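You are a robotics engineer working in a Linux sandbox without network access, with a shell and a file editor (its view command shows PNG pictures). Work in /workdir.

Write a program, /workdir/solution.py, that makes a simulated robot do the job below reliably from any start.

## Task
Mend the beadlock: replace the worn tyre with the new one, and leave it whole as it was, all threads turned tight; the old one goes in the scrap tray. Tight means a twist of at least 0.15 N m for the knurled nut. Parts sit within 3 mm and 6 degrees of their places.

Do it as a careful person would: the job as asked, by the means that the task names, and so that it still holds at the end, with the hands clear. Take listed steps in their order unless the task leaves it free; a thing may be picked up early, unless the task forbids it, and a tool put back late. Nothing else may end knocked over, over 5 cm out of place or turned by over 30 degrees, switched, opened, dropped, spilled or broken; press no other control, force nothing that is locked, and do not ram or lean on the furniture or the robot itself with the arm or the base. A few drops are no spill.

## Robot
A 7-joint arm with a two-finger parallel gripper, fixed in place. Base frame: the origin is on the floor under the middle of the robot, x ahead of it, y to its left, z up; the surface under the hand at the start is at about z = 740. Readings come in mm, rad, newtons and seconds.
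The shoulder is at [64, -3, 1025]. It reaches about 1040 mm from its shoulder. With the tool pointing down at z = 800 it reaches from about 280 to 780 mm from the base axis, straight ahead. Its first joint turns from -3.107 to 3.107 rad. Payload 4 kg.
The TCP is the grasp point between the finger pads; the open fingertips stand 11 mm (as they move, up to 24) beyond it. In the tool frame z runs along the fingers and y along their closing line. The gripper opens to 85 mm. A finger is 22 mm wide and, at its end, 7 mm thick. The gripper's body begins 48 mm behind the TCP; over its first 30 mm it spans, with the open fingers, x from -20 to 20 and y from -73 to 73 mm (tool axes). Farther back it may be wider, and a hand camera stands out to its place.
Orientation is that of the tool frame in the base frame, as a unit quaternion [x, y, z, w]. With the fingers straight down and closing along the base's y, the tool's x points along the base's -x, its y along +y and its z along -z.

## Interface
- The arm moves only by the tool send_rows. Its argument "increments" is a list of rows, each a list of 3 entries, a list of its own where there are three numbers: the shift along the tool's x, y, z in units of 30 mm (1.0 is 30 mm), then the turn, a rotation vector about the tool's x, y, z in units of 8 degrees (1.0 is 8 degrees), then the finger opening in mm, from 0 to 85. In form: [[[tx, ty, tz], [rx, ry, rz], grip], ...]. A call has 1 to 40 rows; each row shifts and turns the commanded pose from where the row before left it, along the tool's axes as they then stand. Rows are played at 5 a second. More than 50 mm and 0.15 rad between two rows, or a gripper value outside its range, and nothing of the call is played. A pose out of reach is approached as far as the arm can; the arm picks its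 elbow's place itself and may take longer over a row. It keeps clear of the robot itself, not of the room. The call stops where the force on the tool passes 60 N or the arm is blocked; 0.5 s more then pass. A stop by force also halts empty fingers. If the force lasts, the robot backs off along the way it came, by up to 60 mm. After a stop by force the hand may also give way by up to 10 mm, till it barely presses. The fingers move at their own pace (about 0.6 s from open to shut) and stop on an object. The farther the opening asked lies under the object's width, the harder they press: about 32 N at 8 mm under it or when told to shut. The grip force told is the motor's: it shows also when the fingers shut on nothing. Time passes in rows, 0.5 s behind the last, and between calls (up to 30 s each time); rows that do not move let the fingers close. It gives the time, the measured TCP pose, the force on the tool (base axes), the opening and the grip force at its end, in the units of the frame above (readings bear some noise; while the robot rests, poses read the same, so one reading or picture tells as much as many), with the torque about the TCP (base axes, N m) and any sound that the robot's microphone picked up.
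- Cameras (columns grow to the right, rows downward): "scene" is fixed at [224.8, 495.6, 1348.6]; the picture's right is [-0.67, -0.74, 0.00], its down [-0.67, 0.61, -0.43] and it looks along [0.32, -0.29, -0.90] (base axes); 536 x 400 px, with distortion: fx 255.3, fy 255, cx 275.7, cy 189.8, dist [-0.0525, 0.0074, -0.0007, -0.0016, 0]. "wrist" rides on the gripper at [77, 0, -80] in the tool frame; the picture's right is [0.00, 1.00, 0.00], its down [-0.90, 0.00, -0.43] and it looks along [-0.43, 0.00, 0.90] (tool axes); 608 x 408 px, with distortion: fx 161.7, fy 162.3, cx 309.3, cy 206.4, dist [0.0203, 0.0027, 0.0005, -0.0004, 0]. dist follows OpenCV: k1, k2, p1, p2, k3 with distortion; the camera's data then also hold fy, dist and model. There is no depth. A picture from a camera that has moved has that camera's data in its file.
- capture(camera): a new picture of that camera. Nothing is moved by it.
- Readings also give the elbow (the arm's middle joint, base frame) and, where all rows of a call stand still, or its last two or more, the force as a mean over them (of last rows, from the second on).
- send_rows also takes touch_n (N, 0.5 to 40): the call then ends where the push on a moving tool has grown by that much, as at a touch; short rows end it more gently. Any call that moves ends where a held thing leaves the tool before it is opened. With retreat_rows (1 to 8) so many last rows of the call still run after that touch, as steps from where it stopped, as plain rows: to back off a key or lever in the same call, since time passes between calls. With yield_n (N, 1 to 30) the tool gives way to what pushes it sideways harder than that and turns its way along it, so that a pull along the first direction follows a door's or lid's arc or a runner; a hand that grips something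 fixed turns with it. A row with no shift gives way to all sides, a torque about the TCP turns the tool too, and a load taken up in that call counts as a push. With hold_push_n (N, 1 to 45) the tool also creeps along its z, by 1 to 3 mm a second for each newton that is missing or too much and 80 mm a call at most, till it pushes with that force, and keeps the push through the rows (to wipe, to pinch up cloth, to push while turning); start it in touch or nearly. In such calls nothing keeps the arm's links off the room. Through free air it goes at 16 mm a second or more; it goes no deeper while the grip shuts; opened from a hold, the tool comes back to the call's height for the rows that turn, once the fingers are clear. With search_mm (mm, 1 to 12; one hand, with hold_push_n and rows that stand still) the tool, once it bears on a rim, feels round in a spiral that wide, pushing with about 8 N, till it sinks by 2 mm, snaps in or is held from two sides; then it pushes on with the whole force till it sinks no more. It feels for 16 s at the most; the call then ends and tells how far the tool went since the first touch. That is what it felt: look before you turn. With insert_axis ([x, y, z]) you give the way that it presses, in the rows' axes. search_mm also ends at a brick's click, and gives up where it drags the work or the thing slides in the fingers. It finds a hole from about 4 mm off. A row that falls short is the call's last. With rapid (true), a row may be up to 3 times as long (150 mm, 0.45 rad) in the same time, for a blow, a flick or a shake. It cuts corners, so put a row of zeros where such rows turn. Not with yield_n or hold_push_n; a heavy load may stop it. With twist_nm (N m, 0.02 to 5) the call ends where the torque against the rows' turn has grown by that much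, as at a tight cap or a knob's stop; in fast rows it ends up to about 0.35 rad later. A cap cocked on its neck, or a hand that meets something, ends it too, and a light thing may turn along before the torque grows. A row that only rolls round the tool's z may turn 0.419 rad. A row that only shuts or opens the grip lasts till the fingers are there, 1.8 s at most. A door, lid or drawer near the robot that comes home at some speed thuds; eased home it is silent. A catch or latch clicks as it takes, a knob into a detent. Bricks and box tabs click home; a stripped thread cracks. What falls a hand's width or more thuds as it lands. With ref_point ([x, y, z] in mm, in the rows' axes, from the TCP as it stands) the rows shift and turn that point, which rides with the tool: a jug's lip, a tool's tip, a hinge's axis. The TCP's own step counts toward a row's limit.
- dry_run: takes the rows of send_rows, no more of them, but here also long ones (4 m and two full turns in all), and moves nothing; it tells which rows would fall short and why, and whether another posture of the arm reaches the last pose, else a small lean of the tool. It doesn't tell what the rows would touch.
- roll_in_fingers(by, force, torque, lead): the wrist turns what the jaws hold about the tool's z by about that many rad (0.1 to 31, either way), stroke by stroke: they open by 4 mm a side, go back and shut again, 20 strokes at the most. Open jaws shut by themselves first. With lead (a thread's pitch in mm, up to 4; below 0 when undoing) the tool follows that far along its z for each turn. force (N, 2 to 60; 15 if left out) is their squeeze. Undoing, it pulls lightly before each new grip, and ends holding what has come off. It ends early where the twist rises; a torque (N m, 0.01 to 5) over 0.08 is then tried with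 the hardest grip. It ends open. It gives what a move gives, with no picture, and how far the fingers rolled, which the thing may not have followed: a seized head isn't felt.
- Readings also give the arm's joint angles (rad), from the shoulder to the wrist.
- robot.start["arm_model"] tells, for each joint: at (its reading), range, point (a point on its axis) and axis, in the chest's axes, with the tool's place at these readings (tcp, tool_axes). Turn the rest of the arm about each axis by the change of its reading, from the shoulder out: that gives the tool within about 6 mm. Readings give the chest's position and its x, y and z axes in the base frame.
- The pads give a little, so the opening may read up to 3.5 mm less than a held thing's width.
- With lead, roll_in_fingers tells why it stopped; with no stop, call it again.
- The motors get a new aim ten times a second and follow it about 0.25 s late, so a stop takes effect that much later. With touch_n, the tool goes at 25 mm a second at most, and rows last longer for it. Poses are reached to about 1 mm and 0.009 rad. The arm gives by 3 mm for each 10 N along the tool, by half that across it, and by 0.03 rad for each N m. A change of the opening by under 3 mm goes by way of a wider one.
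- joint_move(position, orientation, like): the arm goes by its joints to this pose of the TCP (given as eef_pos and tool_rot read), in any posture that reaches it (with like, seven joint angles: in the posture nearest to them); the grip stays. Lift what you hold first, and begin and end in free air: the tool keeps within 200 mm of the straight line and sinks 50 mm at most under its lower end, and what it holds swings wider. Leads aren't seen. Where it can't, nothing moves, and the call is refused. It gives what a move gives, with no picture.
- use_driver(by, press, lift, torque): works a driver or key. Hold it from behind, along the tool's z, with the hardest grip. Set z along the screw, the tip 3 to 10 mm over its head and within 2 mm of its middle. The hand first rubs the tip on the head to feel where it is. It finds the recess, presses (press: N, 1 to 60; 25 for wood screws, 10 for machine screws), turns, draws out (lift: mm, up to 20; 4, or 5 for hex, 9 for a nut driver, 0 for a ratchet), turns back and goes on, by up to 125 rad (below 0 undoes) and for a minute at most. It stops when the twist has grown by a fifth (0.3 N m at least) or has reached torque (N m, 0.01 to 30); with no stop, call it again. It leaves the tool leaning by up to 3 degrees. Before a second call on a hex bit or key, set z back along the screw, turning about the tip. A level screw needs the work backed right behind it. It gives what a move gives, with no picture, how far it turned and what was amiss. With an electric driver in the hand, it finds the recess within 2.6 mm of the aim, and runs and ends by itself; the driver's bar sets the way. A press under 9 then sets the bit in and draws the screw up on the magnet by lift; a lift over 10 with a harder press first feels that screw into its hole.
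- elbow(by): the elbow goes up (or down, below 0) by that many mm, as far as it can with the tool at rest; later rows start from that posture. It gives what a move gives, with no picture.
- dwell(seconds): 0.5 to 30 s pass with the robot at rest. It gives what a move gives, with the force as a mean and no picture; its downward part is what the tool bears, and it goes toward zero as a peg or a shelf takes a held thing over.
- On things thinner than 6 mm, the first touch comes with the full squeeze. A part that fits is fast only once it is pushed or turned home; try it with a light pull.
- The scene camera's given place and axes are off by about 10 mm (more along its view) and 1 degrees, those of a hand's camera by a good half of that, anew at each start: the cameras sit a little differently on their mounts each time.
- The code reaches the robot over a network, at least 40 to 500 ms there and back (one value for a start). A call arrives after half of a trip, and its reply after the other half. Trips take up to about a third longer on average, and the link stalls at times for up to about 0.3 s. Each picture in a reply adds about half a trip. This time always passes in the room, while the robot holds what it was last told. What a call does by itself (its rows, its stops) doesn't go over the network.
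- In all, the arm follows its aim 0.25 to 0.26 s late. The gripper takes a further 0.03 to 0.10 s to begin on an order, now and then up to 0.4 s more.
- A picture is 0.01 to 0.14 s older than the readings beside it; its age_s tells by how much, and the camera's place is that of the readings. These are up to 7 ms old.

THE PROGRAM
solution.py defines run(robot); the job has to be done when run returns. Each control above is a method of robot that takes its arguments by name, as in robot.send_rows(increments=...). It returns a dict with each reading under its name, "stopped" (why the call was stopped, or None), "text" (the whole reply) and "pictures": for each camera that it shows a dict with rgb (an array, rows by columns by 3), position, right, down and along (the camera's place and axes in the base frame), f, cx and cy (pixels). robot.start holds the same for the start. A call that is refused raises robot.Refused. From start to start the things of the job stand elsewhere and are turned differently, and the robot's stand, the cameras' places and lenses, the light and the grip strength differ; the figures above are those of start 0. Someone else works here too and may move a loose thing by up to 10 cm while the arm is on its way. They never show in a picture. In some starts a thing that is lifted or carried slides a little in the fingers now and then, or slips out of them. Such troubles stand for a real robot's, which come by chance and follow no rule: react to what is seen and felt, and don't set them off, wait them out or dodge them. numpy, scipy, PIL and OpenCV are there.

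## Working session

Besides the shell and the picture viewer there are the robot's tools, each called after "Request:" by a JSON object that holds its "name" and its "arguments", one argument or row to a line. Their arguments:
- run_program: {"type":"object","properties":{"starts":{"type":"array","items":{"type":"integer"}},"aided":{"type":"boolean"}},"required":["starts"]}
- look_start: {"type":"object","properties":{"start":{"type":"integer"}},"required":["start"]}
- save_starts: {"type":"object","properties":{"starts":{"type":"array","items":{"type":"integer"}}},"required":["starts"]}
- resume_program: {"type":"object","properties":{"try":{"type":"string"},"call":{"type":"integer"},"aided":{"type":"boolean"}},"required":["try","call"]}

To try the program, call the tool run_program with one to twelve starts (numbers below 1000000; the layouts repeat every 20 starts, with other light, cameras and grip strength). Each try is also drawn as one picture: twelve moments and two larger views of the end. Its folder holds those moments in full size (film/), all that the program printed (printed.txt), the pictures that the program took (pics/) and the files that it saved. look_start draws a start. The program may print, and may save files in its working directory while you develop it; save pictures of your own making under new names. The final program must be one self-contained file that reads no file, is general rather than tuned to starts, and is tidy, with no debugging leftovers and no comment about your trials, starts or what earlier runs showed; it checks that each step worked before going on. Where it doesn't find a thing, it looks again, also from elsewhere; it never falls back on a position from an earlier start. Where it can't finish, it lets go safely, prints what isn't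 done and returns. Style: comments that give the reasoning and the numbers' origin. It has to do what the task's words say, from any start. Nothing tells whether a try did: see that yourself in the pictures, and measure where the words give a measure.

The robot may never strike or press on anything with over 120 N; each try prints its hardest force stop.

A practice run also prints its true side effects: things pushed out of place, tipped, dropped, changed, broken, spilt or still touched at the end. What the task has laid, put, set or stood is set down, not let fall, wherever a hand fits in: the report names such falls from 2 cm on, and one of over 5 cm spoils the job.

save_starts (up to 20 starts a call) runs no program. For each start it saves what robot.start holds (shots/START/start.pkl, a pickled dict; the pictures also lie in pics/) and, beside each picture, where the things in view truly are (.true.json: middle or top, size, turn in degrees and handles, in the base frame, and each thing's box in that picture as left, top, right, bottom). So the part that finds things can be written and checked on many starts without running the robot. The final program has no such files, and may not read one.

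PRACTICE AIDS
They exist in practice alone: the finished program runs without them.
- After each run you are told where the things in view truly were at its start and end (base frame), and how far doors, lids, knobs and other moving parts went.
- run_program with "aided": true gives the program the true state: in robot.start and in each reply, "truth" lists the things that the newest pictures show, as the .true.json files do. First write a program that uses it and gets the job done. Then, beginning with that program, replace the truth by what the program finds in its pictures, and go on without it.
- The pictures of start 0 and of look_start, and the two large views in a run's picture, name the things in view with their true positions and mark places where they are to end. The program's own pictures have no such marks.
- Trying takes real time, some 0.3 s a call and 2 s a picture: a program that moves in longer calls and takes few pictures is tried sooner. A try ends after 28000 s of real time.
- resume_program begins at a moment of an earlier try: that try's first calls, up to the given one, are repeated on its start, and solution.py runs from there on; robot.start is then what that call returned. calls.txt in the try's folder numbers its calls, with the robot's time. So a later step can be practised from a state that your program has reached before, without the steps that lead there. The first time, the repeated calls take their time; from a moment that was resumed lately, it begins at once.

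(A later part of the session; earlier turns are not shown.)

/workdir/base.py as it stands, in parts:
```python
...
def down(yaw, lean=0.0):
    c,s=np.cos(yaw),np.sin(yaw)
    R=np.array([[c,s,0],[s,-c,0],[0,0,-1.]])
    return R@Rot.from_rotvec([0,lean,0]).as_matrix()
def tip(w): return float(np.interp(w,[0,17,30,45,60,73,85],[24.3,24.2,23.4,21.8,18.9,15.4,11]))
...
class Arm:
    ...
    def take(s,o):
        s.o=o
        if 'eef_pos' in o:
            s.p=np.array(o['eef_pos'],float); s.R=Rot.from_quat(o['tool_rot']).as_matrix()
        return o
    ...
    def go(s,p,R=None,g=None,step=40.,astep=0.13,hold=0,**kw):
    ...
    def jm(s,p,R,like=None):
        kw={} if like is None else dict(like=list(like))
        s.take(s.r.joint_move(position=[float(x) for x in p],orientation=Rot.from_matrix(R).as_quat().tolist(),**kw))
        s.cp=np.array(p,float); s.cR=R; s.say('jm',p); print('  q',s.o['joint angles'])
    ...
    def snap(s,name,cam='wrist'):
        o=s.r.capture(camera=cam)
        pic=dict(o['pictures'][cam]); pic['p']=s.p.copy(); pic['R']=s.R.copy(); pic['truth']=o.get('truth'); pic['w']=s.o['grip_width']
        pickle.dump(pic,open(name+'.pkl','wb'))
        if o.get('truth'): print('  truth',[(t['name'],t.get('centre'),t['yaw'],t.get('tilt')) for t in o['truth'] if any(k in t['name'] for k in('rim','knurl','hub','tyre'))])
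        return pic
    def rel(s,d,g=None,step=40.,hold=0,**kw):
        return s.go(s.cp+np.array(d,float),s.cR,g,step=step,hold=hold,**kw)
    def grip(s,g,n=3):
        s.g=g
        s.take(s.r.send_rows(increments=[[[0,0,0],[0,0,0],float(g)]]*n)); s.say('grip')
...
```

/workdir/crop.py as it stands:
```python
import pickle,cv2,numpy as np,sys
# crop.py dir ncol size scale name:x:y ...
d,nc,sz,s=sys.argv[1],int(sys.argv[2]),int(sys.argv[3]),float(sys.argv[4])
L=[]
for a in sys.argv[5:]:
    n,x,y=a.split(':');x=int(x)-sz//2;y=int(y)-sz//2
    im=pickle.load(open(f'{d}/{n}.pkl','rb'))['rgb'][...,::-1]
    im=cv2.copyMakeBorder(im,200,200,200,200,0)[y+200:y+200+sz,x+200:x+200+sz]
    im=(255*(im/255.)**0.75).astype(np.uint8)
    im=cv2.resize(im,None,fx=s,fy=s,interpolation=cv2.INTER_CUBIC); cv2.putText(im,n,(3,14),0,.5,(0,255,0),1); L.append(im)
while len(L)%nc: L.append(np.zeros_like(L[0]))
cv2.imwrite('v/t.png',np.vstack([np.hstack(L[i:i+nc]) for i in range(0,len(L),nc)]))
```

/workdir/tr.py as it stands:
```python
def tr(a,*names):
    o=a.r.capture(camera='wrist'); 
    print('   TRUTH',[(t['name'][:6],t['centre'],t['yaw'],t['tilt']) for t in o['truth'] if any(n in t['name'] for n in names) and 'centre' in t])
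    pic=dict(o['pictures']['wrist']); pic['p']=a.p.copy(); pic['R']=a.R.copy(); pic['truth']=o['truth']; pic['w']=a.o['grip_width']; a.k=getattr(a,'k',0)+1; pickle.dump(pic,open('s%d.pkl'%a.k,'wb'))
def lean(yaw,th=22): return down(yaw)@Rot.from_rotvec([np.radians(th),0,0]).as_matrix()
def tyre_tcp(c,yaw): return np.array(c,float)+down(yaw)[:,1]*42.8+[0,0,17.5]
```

Request:
{"name": "resume_program", "arguments": {
  "try": "runs/010_start0",
  "call": 265,
  "aided": true
}}

```text
start 0: the program ran to its end; ended at 743 s after 87 calls; force stops 0; side effects: ty nut is still touched; picture: runs/011_start0/film.png
truly, at the start (base frame, mm): inner rim middle [330.0, 517.0, 772.0], turned 0.0 degrees; new tyre middle [197.0, 461.0, 762.0], turned 83.0 degrees; outer rim middle [330.0, 517.0, 806.0], turned 0.0 degrees; knurled nut middle [330.0, 517.0, 830.0], turned 0.0 degrees; hub cap middle [330.0, 517.0, 842.0], turned 0.0 degrees; worn tyre middle [330.0, 517.0, 785.0], turned 0.0 degrees; scrap tray top [503.0, 573.0, 744.0], turned 35.0 degrees
truly, at the end (base frame, mm): inner rim middle [330.0, 517.0, 772.0], turned -5.0 degrees; new tyre middle [330.0, 517.0, 785.0], turned 83.0 degrees; outer rim middle [330.0, 517.0, 806.0], turned 0.0 degrees; brass hub weight middle [330.0, 517.0, 820.0], turned 0.0 degrees; knurled nut middle [330.0, 517.0, 836.0], turned -74.0 degrees; hub cap middle [271.0, 381.0, 746.0], turned 0.0 degrees; worn tyre middle [504.0, 573.0, 766.0], turned 12.0 degrees; scrap tray top [503.0, 573.0, 744.0], turned 35.0 degrees; scrap tray middle [503.0, 573.0, 753.0], turned 35.0 degrees; leaflet middle [407.0, 851.0, 873.0], turned 10.0 degrees; sand ladder middle [720.0, 433.0, 752.0], turned 0.0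 degrees; ladder rest middle [720.0, 402.0, 745.0], turned 0.0 degrees; thumb nut middle [765.0, 497.0, 748.0], turned 0.0 degrees
-2.309, -1.4, 1.543]
go [330. 517. 876.] -> [329.9, 517.6, 876.1] yaw 0.000 F [0.1, 0.5, 0.2] T [0.0, 0.05, -0.01] w 24.9 31.9 t 714.2 | 
   TRUTH [('brass ', [329.0, 518.0, 854.0], 0.0, 0)]
go [330. 517. 838.] -> [330.5, 517.2, 842.5] yaw 0.000 F [0.1, -0.4, -0.1] T [-0.03, -0.01, 0.01] w 24.9 31.6 t 720.3 | stopped in row 25: the force on the tool changed by as much as was asked; the commanded pose now lies on the row's line, as far along as the tool got
   TRUTH [('new ty', [330.0, 517.0, 785.0], 83.0, 0), ('brass ', [330.0, 517.0, 820.0], 0.0, 0), ('worn t', [504.0, 573.0, 766.0], 12.0, 0)]
grip  -> [330.0, 517.8, 842.4] yaw 0.000 F [0.29, -0.14, -0.08] T [0.01, 0.03, 0.01] w 38.0 0.1 t 722.0 | 
go [330. 517. 900.] -> [329.4, 516.3, 899.5] yaw -0.000 F [0.7, 0.3, 0.1] T [0.0, 0.0, -0.01] w 38.0 0.1 t 723.2 | 
   TRUTH [('brass ', [330.0, 517.0, 820.0], 0.0, 0)]
jm [330 380 900] -> [329.9, 380.2, 900.6] yaw 0.002 F [-0.8, -0.1, 0.2] T [-0.04, -0.08, 0.0] w 38.0 0.0 t 725.8 | 
  q [0.309, 0.829, -1.157, 1.641, -2.337, -1.222, 1.497]
go [253. 380. 800.] -> [253.1, 380.1, 799.8] yaw 0.000 F [-0.4, -0.8, 0.3] T [0.02, -0.01, 0.0] w 85.1 0.0 t 727.6 | 
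   TRUTH [('knurle', [330.0, 380.0, 745.0], -73.0, 0)]
go [330. 380. 800.] -> [330.6, 378.9, 801.8] yaw 0.004 F [0.6, 0.2, 0.0] T [0.0, 0.06, 0.03] w 44.5 0.0 t 729.3 | 
go [330.  380.  764.7] -> [330.3, 379.7, 766.6] yaw 0.004 F [0.6, 0.8, -0.7] T [-0.01, 0.04, -0.02] w 44.5 0.1 t 730.5 | 
grip  -> [330.4, 379.7, 766.4] yaw 0.004 F [-0.09, -0.12, -0.24] T [0.0, -0.02, 0.02] w 29.1 31.9 t 732.0 | 
   TRUTH [('knurle', [330.0, 380.0, 746.0], -73.0, 0)]
go [330. 380. 900.] -> [329.3, 381.1, 899.6] yaw 0.004 F [0.7, 0.3, 0.5] T [0.0, 0.01, -0.02] w 29.1 31.9 t 734.2 | 
jm [330. 517. 900.] -> [329.7, 516.9, 899.9] yaw 0.004 F [1.1, 0.0, 0.5] T [-0.01, 0.02, 0.0] w 29.1 31.4 t 736.4 | 
  q [0.654, 0.995, -1.051, 1.173, -2.307, -1.396, 1.543]
go [330. 517. 876.] -> [329.8, 516.9, 875.4] yaw 0.004 F [-0.6, 0.5, 0.2] T [0.04, 0.0, 0.02] w 29.1 32.0 t 737.6 | 
   TRUTH [('knurle', [329.0, 517.0, 855.0], -74.0, 0)]
go [330. 517. 850.] -> [330.8, 516.9, 856.7] yaw 0.004 F [2.6, -1.2, 0.5] T [-0.07, -0.03, 0.02] w 29.1 32.3 t 741.9 | stopped in row 15: the force on the tool changed by as much as was asked; the commanded pose now lies on the row's line, as far along as the tool got
   TRUTH [('new ty', [330.0, 517.0, 785.0], 83.0, 0), ('knurle', [330.0, 517.0, 836.0], -74.0, 0), ('worn t', [504.0, 573.0, 766.0], 12.0, 0)]
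```

```bash
cd /workdir; d=$(ls -d runs/* | tail -1); echo $d; cut -c1-190 $d/printed.txt | sed 's/yaw [-0-9.]* //; s/ T \[[^]]*\]//; s/: the force on.*//' | grep -e TRUTH -e stopped -e ^grip
```

```text
runs/011_start0
grip  -> [295.6, 453.9, 866.2] F [-0.03, -0.17, 0.11] w 48.9 0.0 t 610.7 | 
grip  -> [309.9, 478.9, 802.8] F [-0.15, -1.03, 0.16] w 34.4 31.0 t 618.2 | 
   TRUTH [('inner ', [330.0, 517.0, 773.0], -4.0, 1), ('new ty', [197.0, 461.0, 762.0], 83.0, 0), ('worn t', [331.0, 516.0, 786.0], -3.0, 1)]
   TRUTH [('inner ', [330.0, 517.0, 772.0], -4.0, 0), ('new ty', [197.0, 461.0, 762.0], 83.0, 0), ('worn t', [330.0, 517.0, 883.0], -3.0, 2)]
go [493.4 531.3 777.5] -> [493.8, 531.3, 784.0] F [0.6, 0.3, 1.2] w 34.2 30.0 t 628.9 | stopped in row 9
   TRUTH [('new ty', [197.0, 461.0, 762.0], 83.0, 0), ('worn t', [504.0, 573.0, 767.0], 13.0, 2)]
grip  -> [493.7, 531.3, 783.9] F [-0.08, -0.51, -0.01] w 42.3 0.1 t 630.6 | 
   TRUTH [('inner ', [330.0, 517.0, 772.0], -4.0, 0), ('new ty', [197.0, 461.0, 762.0], 83.0, 0), ('worn t', [504.0, 573.0, 766.0], 12.0, 0)]
grip  -> [162.4, 397.8, 843.2] F [0.03, -0.31, 0.03] w 48.9 0.1 t 644.1 | 
grip  -> [176.1, 422.5, 779.5] F [-0.69, -2.15, 2.65] w 34.7 32.2 t 651.2 | 
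   TRUTH [('inner ', [330.0, 517.0, 772.0], -4.0, 0), ('new ty', [198.0, 460.0, 764.0], 81.0, 4), ('worn t', [504.0, 573.0, 766.0], 12.0, 0)]
   TRUTH [('inner ', [330.0, 517.0, 772.0], -4.0, 0), ('new ty', [199.0, 463.0, 889.0], 81.0, 13), ('worn t', [504.0, 573.0, 766.0], 12.0, 0)]
   TRUTH [('inner ', [330.0, 517.0, 772.0], -4.0, 0), ('new ty', [330.0, 518.0, 891.0], 81.0, 13), ('worn t', [504.0, 573.0, 766.0], 12.0, 0)]
   TRUTH [('inner ', [330.0, 517.0, 772.0], -4.0, 0), ('new ty', [332.0, 517.0, 818.0], 82.0, 13), ('worn t', [504.0, 573.0, 766.0], 12.0, 0)]
go [309.5 479.4 799.5] -> [309.0, 478.5, 815.8] F [-0.3, -0.3, -0.6] w 31.0 31.5 t 664.8 | stopped in row 11
   TRUTH [('inner ', [331.0, 517.0, 772.0], -5.0, 0), ('new ty', [331.0, 517.0, 805.0], 82.0, 13), ('worn t', [504.0, 573.0, 766.0], 12.0, 0)]
grip  -> [309.8, 479.5, 816.0] F [-0.14, -0.27, -0.07] w 42.0 0.0 t 666.5 | 
   TRUTH [('inner ', [330.0, 517.0, 772.0], -4.0, 0), ('new ty', [330.0, 517.0, 785.0], 83.0, 0), ('worn t', [504.0, 573.0, 766.0], 12.0, 0)]
   TRUTH [('inner ', [330.0, 517.0, 772.0], -4.0, 0), ('outer ', [459.0, 399.0, 751.0], 0.0, 0)]
grip  -> [459.0, 399.5, 775.9] F [0.07, -0.22, 0.12] w 19.9 32.2 t 681.3 | 
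   TRUTH [('inner ', [330.0, 517.0, 772.0], -4.0, 0), ('outer ', [459.0, 399.0, 751.0], 0.0, 0)]
   TRUTH [('inner ', [330.0, 517.0, 772.0], -4.0, 0), ('outer ', [330.0, 517.0, 865.0], 0.0, 0)]
go [330. 517. 825.] -> [330.0, 516.9, 831.0] F [-0.5, -0.3, 0.0] w 19.9 31.4 t 697.4 | stopped in row 4
   TRUTH [('inner ', [330.0, 517.0, 772.0], -4.0, 0), ('new ty', [330.0, 517.0, 785.0], 83.0, 0), ('outer ', [330.0, 517.0, 806.0], 0.0, 0), ('worn t', [504.0, 573.0, 766.0], 12.0, 0)]
grip  -> [330.0, 516.9, 831.0] F [0.01, 0.32, 0.27] w 32.5 0.2 t 699.1 | 
   TRUTH [('inner ', [330.0, 517.0, 772.0], -5.0, 0), ('new ty', [330.0, 517.0, 785.0], 83.0, 0), ('outer ', [330.0, 517.0, 806.0], 0.0, 0), ('worn t', [504.0, 573.0, 766.0], 12.0, 0)]
   TRUTH [('brass ', [391.0, 380.0, 743.0], 0.0, 0)]
grip  -> [391.6, 379.5, 765.6] F [0.2, -0.05, 0.08] w 24.9 31.8 t 708.9 | 
   TRUTH [('brass ', [391.0, 380.0, 744.0], 0.0, 0)]
   TRUTH [('brass ', [329.0, 518.0, 854.0], 0.0, 0)]
go [330. 517. 838.] -> [330.5, 517.2, 842.5] F [0.1, -0.4, -0.1] w 24.9 31.6 t 720.3 | stopped in row 25
   TRUTH [('new ty', [330.0, 517.0, 785.0], 83.0, 0), ('brass ', [330.0, 517.0, 820.0], 0.0, 0), ('worn t', [504.0, 573.0, 766.0], 12.0, 0)]
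grip  -> [330.0, 517.8, 842.4] F [0.29, -0.14, -0.08] w 38.0 0.1 t 722.0 | 
   TRUTH [('brass ', [330.0, 517.0, 820.0], 0.0, 0)]
   TRUTH [('knurle', [330.0, 380.0, 745.0], -73.0, 0)]
grip  -> [330.4, 379.7, 766.4] F [-0.09, -0.12, -0.24] w 29.1 31.9 t 732.0 | 
   TRUTH [('knurle', [330.0, 380.0, 746.0], -73.0, 0)]
   TRUTH [('knurle', [329.0, 517.0, 855.0], -74.0, 0)]
go [330. 517. 850.] -> [330.8, 516.9, 856.7] F [2.6, -1.2, 0.5] w 29.1 32.3 t 741.9 | stopped in row 15
   TRUTH [('new ty', [330.0, 517.0, 785.0], 83.0, 0), ('knurle', [330.0, 517.0, 836.0], -74.0, 0), ('worn t', [504.0, 573.0, 766.0], 12.0, 0)]
```

```bash
cd /workdir; cat > e1.py <<'E'
def run(robot):
    a=Arm(robot,85)
    say=a.say; a.say=lambda *k:None
    c=np.array([197,461,762.])
    def T():
        o=robot.capture(camera='wrist'); t=[t for t in o['truth'] if t['name']=='new tyre'][0]
        pic=dict(o['pictures']['wrist']); pic['p']=a.p.copy(); pic['R']=a.R.copy(); pic['truth']=o['truth']; pic['w']=a.o['grip_width']; a.k=getattr(a,'k',0)+1; pickle.dump(pic,open('s%d.pkl'%a.k,'wb'))
        return t
    a.go([197,400,900],g=48)
    for th,depth,yaw,sq in ((15,16,-.5,0),(15,16,-.28,0),(15,11,-.5,0),(15,11,-.28,0),(12,14,-.5,0),(12,14,-.28,0),(18,12,-.4,0),(22,20,-.28,0),(15,16,-.5,27),(0,20,-.4,0)):
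        R=lean(yaw,th); y=R[:,1]; z=R[:,2]; out=down(yaw)[:,1]
        A=c+out*21.9+[0,0,21]
        w=29+th*0.17
        p=A+y*(w/2)+z*(depth-tip(w))
        a.go(p+y*2-z*45,R,46); a.go(p+y*2,R,step=12,hold=1)
        a.go(p,R,w+6,hold=1); a.grip(sq,2); w0=a.o['grip_width']; F=a.o['mean force']; f=a.o['grasp_force']
        a.rel([0,0,25],step=8); w1=a.o['grip_width']
        a.take(robot.dwell(seconds=5)); t=T()
        d=np.array(t['centre'])-a.p
        print(th,depth,yaw,sq,'w',w0,w1,a.o['grip_width'],'f',f,'F',F,'tilt',t['tilt'],'yaw',t['yaw'],'rel',np.round(down(yaw).T@d,1),'nominal',np.round(down(yaw).T@(c-p),1))
        a.rel([0,0,-17]); a.rel([0,0,-14],step=2,touch_n=5)
        a.grip(w+7,1); a.go(a.cp+y*2,g=46); a.go(a.cp-z*50,step=20)
        c=np.array(T()['centre'])
E
cat base.py tr.py e1.py > solution.py
```

```text
(no output)
```

Request:
{"name": "resume_program", "arguments": {
  "try": "runs/009_start0",
  "call": 197,
  "aided": true
}}

```text
start 0: the program ran to its end; ended at 707 s after 131 calls; force stops 0; side effects: none; picture: runs/012_start0/film.png
truly, at the start (base frame, mm): inner rim middle [330.0, 517.0, 772.0], turned 0.0 degrees; new tyre middle [197.0, 461.0, 762.0], turned 83.0 degrees; outer rim middle [330.0, 517.0, 806.0], turned 0.0 degrees; knurled nut middle [330.0, 517.0, 830.0], turned 0.0 degrees; hub cap middle [330.0, 517.0, 842.0], turned 0.0 degrees; worn tyre middle [330.0, 517.0, 785.0], turned 0.0 degrees; scrap tray top [503.0, 573.0, 744.0], turned 35.0 degrees
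truly, at the end (base frame, mm): inner rim middle [330.0, 517.0, 772.0], turned 0.0 degrees; new tyre middle [225.0, 496.0, 762.0], turned 67.0 degrees; outer rim middle [459.0, 399.0, 751.0], turned 0.0 degrees; brass hub weight middle [391.0, 380.0, 743.0], turned 0.0 degrees; knurled nut middle [330.0, 380.0, 745.0], turned -73.0 degrees; hub cap middle [271.0, 381.0, 746.0], turned 0.0 degrees; worn tyre middle [330.0, 517.0, 785.0], turned 0.0 degrees; scrap tray top [503.0, 573.0, 744.0], turned 35.0 degrees; scrap tray middle [503.0, 573.0, 753.0], turned 35.0 degrees; leaflet middle [407.0, 851.0, 873.0], turned 10.0 degrees
15 16 -0.5 0 w 32.2 32.2 32.2 f 31.6 F [-0.12, 0.07, 0.0] tilt 0 yaw 82.0 rel [  1.  -42.2  23.9] nominal [  0.  -39.   23.9]
15 16 -0.28 0 w 31.9 31.9 31.9 f 32.1 F [-0.04, 0.05, -0.04] tilt 2 yaw 80.0 rel [ -0.1 -42.2  22.9] nominal [  0.  -39.   23.9]
15 11 -0.5 0 w 30.9 30.9 30.9 f 31.7 F [-0.11, -0.33, -0.22] tilt 0 yaw 79.0 rel [  0.4 -43.2  28.4] nominal [  0.  -40.3  28.7]
15 11 -0.28 0 w 30.8 30.8 30.8 f 31.8 F [0.29, -0.15, 0.27] tilt 1 yaw 76.0 rel [  0.3 -42.7  27.6] nominal [  0.  -40.3  28.7]
12 14 -0.5 0 w 30.1 30.1 30.1 f 31.8 F [-0.17, -0.38, 0.22] tilt 1 yaw 74.0 rel [ -0.8 -41.6  26.7] nominal [  0.  -39.   26.9]
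12 14 -0.28 0 w 30.6 30.6 30.6 f 31.3 F [-0.38, 0.14, 0.21] tilt 1 yaw 72.0 rel [  0.8 -42.2  26.2] nominal [ -0.  -39.   26.9]
18 12 -0.4 0 w 32.1 32.1 32.1 f 31.9 F [-0.23, 0.01, 0.18] tilt 1 yaw 71.0 rel [  0.3 -43.5  25.5] nominal [ -0.  -40.6  26.7]
22 20 -0.28 0 w 33.4 31.1 31.1 f 32.0 F [-0.39, -0.79, 2.22] tilt 13 yaw 69.0 rel [  1.5 -44.4  11.6] nominal [  0.  -38.2  17.7]
15 16 -0.5 27 w 31.9 31.9 31.9 f 16.6 F [-0.08, -0.49, 0.08] tilt 1 yaw 68.0 rel [  0.  -42.1  22.6] nominal [  0.  -39.   23.9]
0 20 -0.4 0 w 28.5 28.5 28.5 f 31.6 F [-0.54, -0.57, 0.64] tilt 0 yaw 67.0 rel [ -0.3 -38.4  24.8] nominal [ -0.  -36.4  24.5]
```

```bash
cd /workdir; d=$(ls -d runs/* | tail -1); echo $d; python3 crop.py $d 3 190 2.4 s{1,5,9,13,15,19}:290:230
```

```text
runs/012_start0
```

View /workdir/v/t.png

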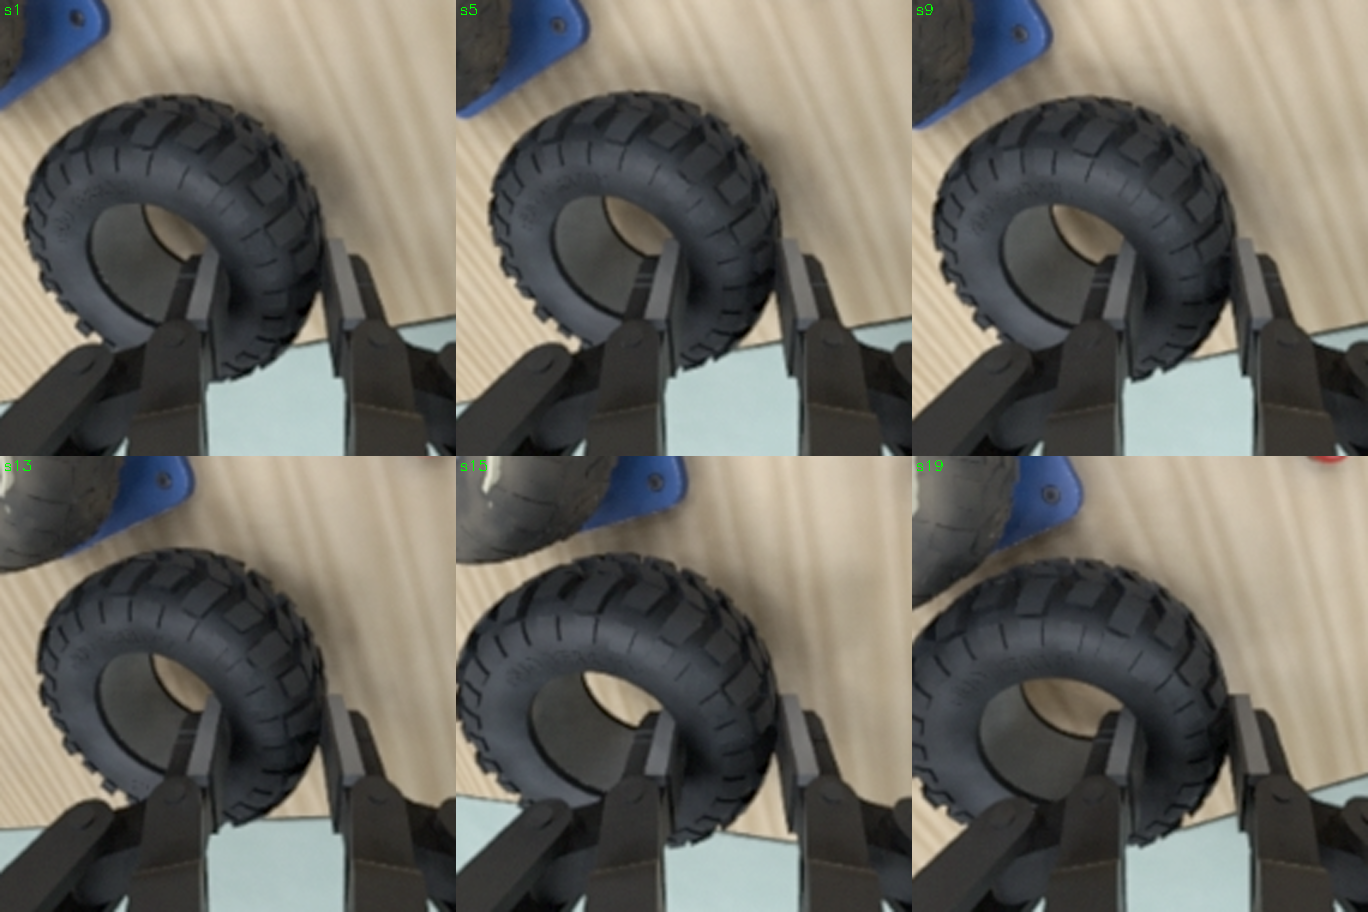

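```bash
cd /workdir; tail -1 runs/011_start0/calls.txt; cat > e1.py <<'E'
def run(robot):
    a=Arm(robot,0)
    W=np.array([330,517,0.])
    a.cp[:2]=W[:2]
    yaw=0.; total=0
    def turn(ang,g,dz=0,da=0.41,**kw):
        n=int(np.ceil(abs(ang)/da))
        o=a.take(robot.send_rows(increments=[[[0,0,dz/n/30],[0,0,ang/n/np.radians(8)],g]]*n+[[[0,0,0],[0,0,0],g]]*2,**kw)); a.say('turn %.2f'%ang)
        a.cp[2]-=dz; a.cR=a.cR@Rot.from_rotvec([0,0,ang]).as_matrix()
        return o
    a.rel([0,0,-1],hold=3)
    turn(1.5,0,0.25); total+=1.5
    a.rel([0,0,3],hold=3); a.rel([0,0,-3],hold=3)
    tr(a,'knurl')
    a.grip(42,1); z=a.cp[2]; a.go(W+[0,0,900]); a.jm(W+[0,0,900],down(2.9),like=[1.1,0.7,0,1.3,0,1.1,1.8]); a.go(W+[0,0,z+.7])
    for i in range(9):
        a.grip(0,1)
        o=turn(4.1,0,0.65,twist_nm=0.12); total+=4.1
        if o['stopped']: break
        a.grip(42,1); turn(-4.1,42)
        print('total',total)
    tr(a,'knurl')
    for i in range(30):
        o=turn(0.12,0,0.02); total+=.12
        if abs(o['torque'][2])>0.45: break
    print('total',total)
    tr(a,'knurl')
    a.grip(42,1); tr(a,'knurl','rim')
    a.grip(0,1)
    for i in range(10):
        o=turn(-0.02,0,0)
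    tr(a,'knurl','rim')
E
cat base.py tr.py e1.py > solution.py
```

```text
352 742.3 s capture
```

Request:
{"name": "resume_program", "arguments": {
  "try": "runs/011_start0",
  "call": 352,
  "aided": true
}}

```text
start 0: the program ran to its end; ended at 923 s after 83 calls; force stops 0; side effects: ty nut is still touched; picture: runs/013_start0/film.png
truly, at the start (base frame, mm): inner rim middle [330.0, 517.0, 772.0], turned 0.0 degrees; new tyre middle [197.0, 461.0, 762.0], turned 83.0 degrees; outer rim middle [330.0, 517.0, 806.0], turned 0.0 degrees; knurled nut middle [330.0, 517.0, 830.0], turned 0.0 degrees; hub cap middle [330.0, 517.0, 842.0], turned 0.0 degrees; worn tyre middle [330.0, 517.0, 785.0], turned 0.0 degrees; scrap tray top [503.0, 573.0, 744.0], turned 35.0 degrees
truly, at the end (base frame, mm): inner rim middle [330.0, 517.0, 772.0], turned -5.0 degrees; new tyre middle [330.0, 517.0, 785.0], turned 82.0 degrees; outer rim middle [330.0, 517.0, 806.0], turned 0.0 degrees; brass hub weight middle [330.0, 517.0, 820.0], turned 0.0 degrees; knurled nut middle [330.0, 517.0, 829.0], turned 158.0 degrees; hub cap middle [271.0, 381.0, 746.0], turned 0.0 degrees; worn tyre middle [504.0, 573.0, 766.0], turned 12.0 degrees; scrap tray middle [503.0, 573.0, 753.0], turned 35.0 degrees; leaflet middle [407.0, 851.0, 873.0], turned 10.0 degrees; blue jerry can middle [760.0, 617.0, 764.0], turned 9.0 degrees
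  -> [330.5, 517.5, 847.5] yaw 0.990 F [0.78, -0.17, -0.12] T [-0.07, -0.15, 0.3] w 29.3 32.1 t 893.9 | 
turn 0.12  -> [330.5, 517.4, 847.6] yaw 0.874 F [0.81, 0.38, -0.2] T [-0.12, 0.02, 0.37] w 29.3 32.1 t 895.3 | 
turn 0.12  -> [330.1, 516.9, 847.6] yaw 0.749 F [0.5, 0.32, -0.13] T [0.14, 0.07, 0.45] w 29.8 32.0 t 896.7 | 
turn 0.12  -> [330.1, 516.9, 847.7] yaw 0.628 F [0.23, -0.29, -0.16] T [0.21, 0.08, 0.27] w 29.9 31.7 t 898.1 | 
turn 0.12  -> [330.3, 517.0, 847.7] yaw 0.505 F [1.3, 1.11, -0.01] T [0.12, 0.03, 0.24] w 29.9 31.4 t 899.6 | 
turn 0.12  -> [329.7, 516.7, 847.6] yaw 0.378 F [1.57, -1.13, 0.54] T [0.2, 0.07, 0.03] w 29.4 31.4 t 901.0 | 
turn 0.12  -> [330.8, 517.1, 847.7] yaw 0.273 F [2.3, -2.75, 1.05] T [0.15, -0.01, 0.47] w 29.4 32.2 t 902.5 | 
total 41.03999999999995
   TRUTH [('knurle', [330.0, 517.0, 829.0], 153.0, 0)]
grip  -> [330.9, 517.0, 846.4] yaw 0.263 F [0.13, 0.05, -0.06] T [0.02, 0.04, -0.01] w 42.3 0.0 t 905.7 | 
   TRUTH [('inner ', [330.0, 517.0, 772.0], -5.0, 0), ('outer ', [330.0, 517.0, 806.0], 0.0, 0), ('knurle', [330.0, 517.0, 829.0], 153.0, 0)]
grip  -> [330.9, 517.0, 846.2] yaw 0.263 F [0.16, 0.2, 0.34] T [-0.28, 0.05, 0.0] w 29.2 32.0 t 907.9 | 
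turn -0.02  -> [330.8, 517.0, 846.2] yaw 0.273 F [1.53, 0.84, 0.08] T [-0.08, -0.08, -0.1] w 29.2 31.6 t 909.3 | 
turn -0.02  -> [330.6, 516.9, 846.3] yaw 0.297 F [0.44, 0.05, -0.6] T [0.19, -0.13, 0.02] w 29.2 32.1 t 911.5 | 
turn -0.02  -> [330.6, 516.9, 846.3] yaw 0.309 F [-0.2, 0.47, -4.46] T [0.15, -0.09, -0.14] w 29.2 31.8 t 912.9 | 
turn -0.02  -> [330.5, 516.8, 846.4] yaw 0.327 F [0.67, 1.81, -4.74] T [-0.04, 0.0, -0.38] w 28.7 31.6 t 914.3 | 
turn -0.02  -> [330.4, 516.8, 846.4] yaw 0.348 F [0.09, 0.56, -4.37] T [0.18, -0.01, -0.3] w 29.1 31.4 t 915.7 | 
turn -0.02  -> [330.5, 516.9, 846.5] yaw 0.364 F [-0.41, 0.51, -4.55] T [0.14, -0.01, -0.35] w 29.1 31.7 t 917.2 | 
turn -0.02  -> [330.5, 516.9, 846.5] yaw 0.384 F [-0.69, 0.17, -3.56] T [-0.1, -0.18, -0.26] w 29.1 31.3 t 918.6 | 
turn -0.02  -> [330.5, 516.9, 846.5] yaw 0.403 F [-0.41, -0.19, -1.43] T [-0.12, -0.01, -0.46] w 29.1 31.8 t 920.0 | 
turn -0.02  -> [330.5, 516.9, 846.6] yaw 0.425 F [-0.29, 0.25, -1.8] T [-0.06, 0.04, -0.46] w 29.1 32.2 t 921.4 | 
turn -0.02  -> [330.5, 516.9, 846.6] yaw 0.450 F [-0.13, 0.11, -1.29] T [0.29, 0.19, -0.38] w 29.1 31.8 t 922.8 | 
   TRUTH [('inner ', [330.0, 517.0, 772.0], -5.0, 0), ('outer ', [330.0, 517.0, 806.0], 0.0, 0), ('knurle', [330.0, 517.0, 829.0], 158.0, 0)]
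```

```bash
cd /workdir; d=$(ls -d runs/* | tail -1); echo $d; cut -c1-190 $d/printed.txt | sed 's/: the force on.*//' | grep -v -e "^grip" -e "turn -4.1"
```

```text
runs/013_start0
go [330.  517.  855.6] -> [330.9, 517.0, 856.6] yaw 0.004 F [2.01, -2.27, 2.16] T [-0.03, -0.01, -0.02] w 29.1 32.3 t 744.1 | 
turn 1.50  -> [330.2, 516.1, 856.2] yaw -1.503 F [1.86, -2.91, 2.26] T [-0.03, 0.06, 0.0] w 29.1 32.0 t 746.7 | 
go [330.  517.  858.4] -> [330.2, 516.1, 856.2] yaw -1.503 F [2.54, -0.7, -2.42] T [0.0, 0.05, 0.03] w 29.1 31.8 t 748.3 | 
go [330.  517.  855.4] -> [330.2, 516.1, 856.2] yaw -1.503 F [1.87, -2.73, 2.6] T [-0.05, 0.12, -0.02] w 29.1 32.0 t 749.9 | 
   TRUTH [('knurle', [330.0, 517.0, 835.0], -160.0, 0)]
go [330. 517. 900.] -> [329.7, 517.8, 900.1] yaw -1.503 F [0.3, 0.2, -0.2] T [-0.04, -0.01, 0.02] w 41.9 0.1 t 753.2 | 
jm [330. 517. 900.] -> [329.9, 517.0, 899.9] yaw 2.899 F [0.0, 0.5, -0.3] T [-0.01, 0.02, -0.01] w 41.9 0.1 t 763.4 | 
  q [1.091, 0.766, 0.005, 1.19, -0.003, 1.183, 1.813]
go [330. 517. 856.] -> [330.1, 517.0, 856.2] yaw 2.897 F [0.1, 0.9, -0.6] T [-0.06, 0.0, 0.03] w 42.6 0.1 t 764.6 | 
turn 4.10  -> [330.8, 516.2, 855.8] yaw -1.205 F [1.25, -2.1, 1.75] T [-0.06, 0.02, 0.0] w 30.2 31.9 t 771.1 | 
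total 5.6
turn 4.10  -> [330.3, 516.7, 854.8] yaw -1.204 F [1.71, -2.49, 2.1] T [-0.07, 0.11, 0.04] w 29.5 31.5 t 782.5 | 
total 9.7
turn 4.10  -> [330.1, 516.6, 852.7] yaw -1.208 F [2.39, -2.3, 0.04] T [-0.03, -0.04, 0.03] w 28.7 31.8 t 794.5 | 
total 13.799999999999999
turn 4.10  -> [330.4, 516.6, 851.8] yaw -1.203 F [0.78, -0.86, 0.32] T [-0.01, 0.1, 0.01] w 29.1 31.5 t 806.3 | 
total 17.9
turn 4.10  -> [330.4, 516.2, 851.0] yaw -1.203 F [2.15, -2.2, 0.04] T [0.02, -0.16, 0.03] w 29.9 31.7 t 817.6 | 
total 22.0
turn 4.10  -> [330.0, 516.8, 850.6] yaw -1.205 F [2.65, 0.87, 1.76] T [-0.01, 0.05, 0.04] w 30.1 31.4 t 829.4 | 
total 26.1
turn 4.10  -> [330.3, 516.8, 850.3] yaw -1.205 F [-1.35, -2.39, 3.12] T [-0.07, 0.14, 0.03] w 30.1 31.7 t 840.9 | 
total 30.200000000000003
turn 4.10  -> [330.1, 517.1, 848.4] yaw -1.201 F [0.3, -0.85, 0.18] T [-0.04, -0.05, -0.02] w 29.5 31.5 t 852.6 | 
total 34.300000000000004
turn 4.10  -> [330.3, 516.6, 847.6] yaw -1.203 F [-0.4, -1.66, 2.48] T [0.02, 0.14, 0.03] w 29.2 32.2 t 864.3 | 
total 38.400000000000006
   TRUTH [('knurle', [330.0, 517.0, 830.0], -115.0, 0)]
turn 0.12  -> [329.7, 517.1, 846.7] yaw 2.780 F [-0.09, -0.71, 0.36] T [0.07, -0.01, -0.02] w 29.6 31.8 t 871.9 | 
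turn 0.12  -> [329.7, 517.2, 846.7] yaw 2.661 F [-1.14, -2.26, 1.0] T [0.12, -0.06, 0.01] w 29.6 32.2 t 873.3 | 
turn 0.12  -> [329.7, 517.2, 846.7] yaw 2.545 F [-0.31, -0.47, 0.01] T [0.1, -0.1, 0.03] w 29.6 31.9 t 874.8 | 
turn 0.12  -> [329.7, 517.2, 846.6] yaw 2.424 F [-0.2, -0.06, -0.08] T [0.1, 0.0, -0.04] w 29.6 31.5 t 876.9 | 
turn 0.12  -> [329.8, 517.3, 846.7] yaw 2.301 F [0.28, 0.34, 0.0] T [0.0, -0.04, 0.02] w 29.6 32.2 t 878.3 | 
turn 0.12  -> [329.8, 517.3, 846.6] yaw 2.183 F [0.27, -0.31, -0.49] T [-0.04, -0.02, 0.0] w 29.6 31.9 t 879.8 | 
turn 0.12  -> [329.9, 517.4, 846.6] yaw 2.062 F [0.01, 0.54, -2.67] T [0.13, -0.2, 0.08] w 29.6 31.3 t 881.2 | 
turn 0.12  -> [330.0, 517.4, 846.6] yaw 1.943 F [-0.72, 0.06, -3.57] T [-0.02, 0.04, 0.11] w 29.6 31.6 t 882.6 | 
turn 0.12  -> [330.0, 517.4, 846.6] yaw 1.825 F [-0.12, 0.13, -3.2] T [0.06, 0.17, 0.06] w 29.6 32.1 t 884.0 | 
turn 0.12  -> [330.1, 517.4, 846.6] yaw 1.705 F [0.49, 3.09, -1.81] T [0.07, -0.23, 0.21] w 29.6 31.7 t 885.5 | 
turn 0.12  -> [330.1, 517.4, 846.6] yaw 1.586 F [1.32, 2.74, -3.47] T [-0.01, -0.08, 0.2] w 29.6 31.7 t 886.9 | 
turn 0.12  -> [330.2, 517.5, 846.6] yaw 1.469 F [1.51, 2.61, -3.75] T [0.12, -0.17, 0.26] w 29.6 32.0 t 888.3 | 
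turn 0.12  -> [330.1, 516.8, 846.7] yaw 1.353 F [0.88, 0.83, -2.67] T [-0.07, -0.08, 0.37] w 29.6 32.0 t 889.7 | 
turn 0.12  -> [330.1, 516.8, 847.0] yaw 1.228 F [0.37, -0.06, -2.66] T [0.0, 0.17, 0.17] w 29.8 31.6 t 891.1 | 
turn 0.12  -> [330.3, 517.3, 847.3] yaw 1.106 F [-0.39, -0.09, -1.59] T [-0.06, 0.08, 0.08] w 29.5 31.3 t 892.5 | 
turn 0.12  -> [330.5, 517.5, 847.5] yaw 0.990 F [0.78, -0.17, -0.12] T [-0.07, -0.15, 0.3] w 29.3 32.1 t 893.9 | 
turn 0.12  -> [330.5, 517.4, 847.6] yaw 0.874 F [0.81, 0.38, -0.2] T [-0.12, 0.02, 0.37] w 29.3 32.1 t 895.3 | 
turn 0.12  -> [330.1, 516.9, 847.6] yaw 0.749 F [0.5, 0.32, -0.13] T [0.14, 0.07, 0.45] w 29.8 32.0 t 896.7 | 
turn 0.12  -> [330.1, 516.9, 847.7] yaw 0.628 F [0.23, -0.29, -0.16] T [0.21, 0.08, 0.27] w 29.9 31.7 t 898.1 | 
turn 0.12  -> [330.3, 517.0, 847.7] yaw 0.505 F [1.3, 1.11, -0.01] T [0.12, 0.03, 0.24] w 29.9 31.4 t 899.6 | 
turn 0.12  -> [329.7, 516.7, 847.6] yaw 0.378 F [1.57, -1.13, 0.54] T [0.2, 0.07, 0.03] w 29.4 31.4 t 901.0 | 
turn 0.12  -> [330.8, 517.1, 847.7] yaw 0.273 F [2.3, -2.75, 1.05] T [0.15, -0.01, 0.47] w 29.4 32.2 t 902.5 | 
total 41.03999999999995
   TRUTH [('knurle', [330.0, 517.0, 829.0], 153.0, 0)]
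   TRUTH [('inner ', [330.0, 517.0, 772.0], -5.0, 0), ('outer ', [330.0, 517.0, 806.0], 0.0, 0), ('knurle', [330.0, 517.0, 829.0], 153.0, 0)]
turn -0.02  -> [330.8, 517.0, 846.2] yaw 0.273 F [1.53, 0.84, 0.08] T [-0.08, -0.08, -0.1] w 29.2 31.6 t 909.3 | 
turn -0.02  -> [330.6, 516.9, 846.3] yaw 0.297 F [0.44, 0.05, -0.6] T [0.19, -0.13, 0.02] w 29.2 32.1 t 911.5 | 
turn -0.02  -> [330.6, 516.9, 846.3] yaw 0.309 F [-0.2, 0.47, -4.46] T [0.15, -0.09, -0.14] w 29.2 31.8 t 912.9 | 
turn -0.02  -> [330.5, 516.8, 846.4] yaw 0.327 F [0.67, 1.81, -4.74] T [-0.04, 0.0, -0.38] w 28.7 31.6 t 914.3 | 
turn -0.02  -> [330.4, 516.8, 846.4] yaw 0.348 F [0.09, 0.56, -4.37] T [0.18, -0.01, -0.3] w 29.1 31.4 t 915.7 | 
turn -0.02  -> [330.5, 516.9, 846.5] yaw 0.364 F [-0.41, 0.51, -4.55] T [0.14, -0.01, -0.35] w 29.1 31.7 t 917.2 | 
turn -0.02  -> [330.5, 516.9, 846.5] yaw 0.384 F [-0.69, 0.17, -3.56] T [-0.1, -0.18, -0.26] w 29.1 31.3 t 918.6 | 
turn -0.02  -> [330.5, 516.9, 846.5] yaw 0.403 F [-0.41, -0.19, -1.43] T [-0.12, -0.01, -0.46] w 29.1 31.8 t 920.0 | 
turn -0.02  -> [330.5, 516.9, 846.6] yaw 0.425 F [-0.29, 0.25, -1.8] T [-0.06, 0.04, -0.46] w 29.1 32.2 t 921.4 | 
turn -0.02  -> [330.5, 516.9, 846.6] yaw 0.450 F [-0.13, 0.11, -1.29] T [0.29, 0.19, -0.38] w 29.1 31.8 t 922.8 | 
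   TRUTH [('inner ', [330.0, 517.0, 772.0], -5.0, 0), ('outer ', [330.0, 517.0, 806.0], 0.0, 0), ('knurle', [330.0, 517.0, 829.0], 158.0, 0)]
```

```bash
cd /workdir; cat > e1.py <<'E'
def run(robot):
    a=Arm(robot,85)
    W=[np.array(t['centre']) for t in robot.start['truth'] if t['name']=='hub cap'][0]*[1,1,0]
    az=np.arctan2(W[1],W[0]-60)
    def like(p,yaw):
        z=np.arctan2(p[1],p[0]-60); return [z,0.6,0,1.3,0,1.2,(yaw-z+np.pi)%(2*np.pi)-np.pi]
    def cam(pos,R): return np.array(pos)-R@np.array([77,0,-80.])
    R=down(az); p=cam(W+[0,0,1060],R)
    a.jm(p,R,like(p,az)); a.grip(85,1); a.snap('survey'); a.snap('scene','scene')
    a.go(cam(W+[0,0,965],R),R,hold=2); a.snap('c0')
    for i,d in enumerate((0.8,-0.8,-2.35)):
        a.go(W+[0,0,880],down(az+d),hold=2); a.snap('c%d'%(i+1))
    R=down(az-2.35); a.go(cam(W+[0,0,965],R),R,hold=2); a.snap('c4')
    R=down(az-1.57)
    a.go(W+[0,0,940]+R[:,1]*90,R,hold=2); a.snap('c5')
    R=down(az-0.8,-0.35)
    a.go(W+[0,0,890]-down(az-0.8)[:,1]*60,R,hold=2); a.snap('c6')
    print(a.o['joint angles'],a.o['elbow'])
E
cat base.py tr.py e1.py > solution.py
```

```text
(no output)
```

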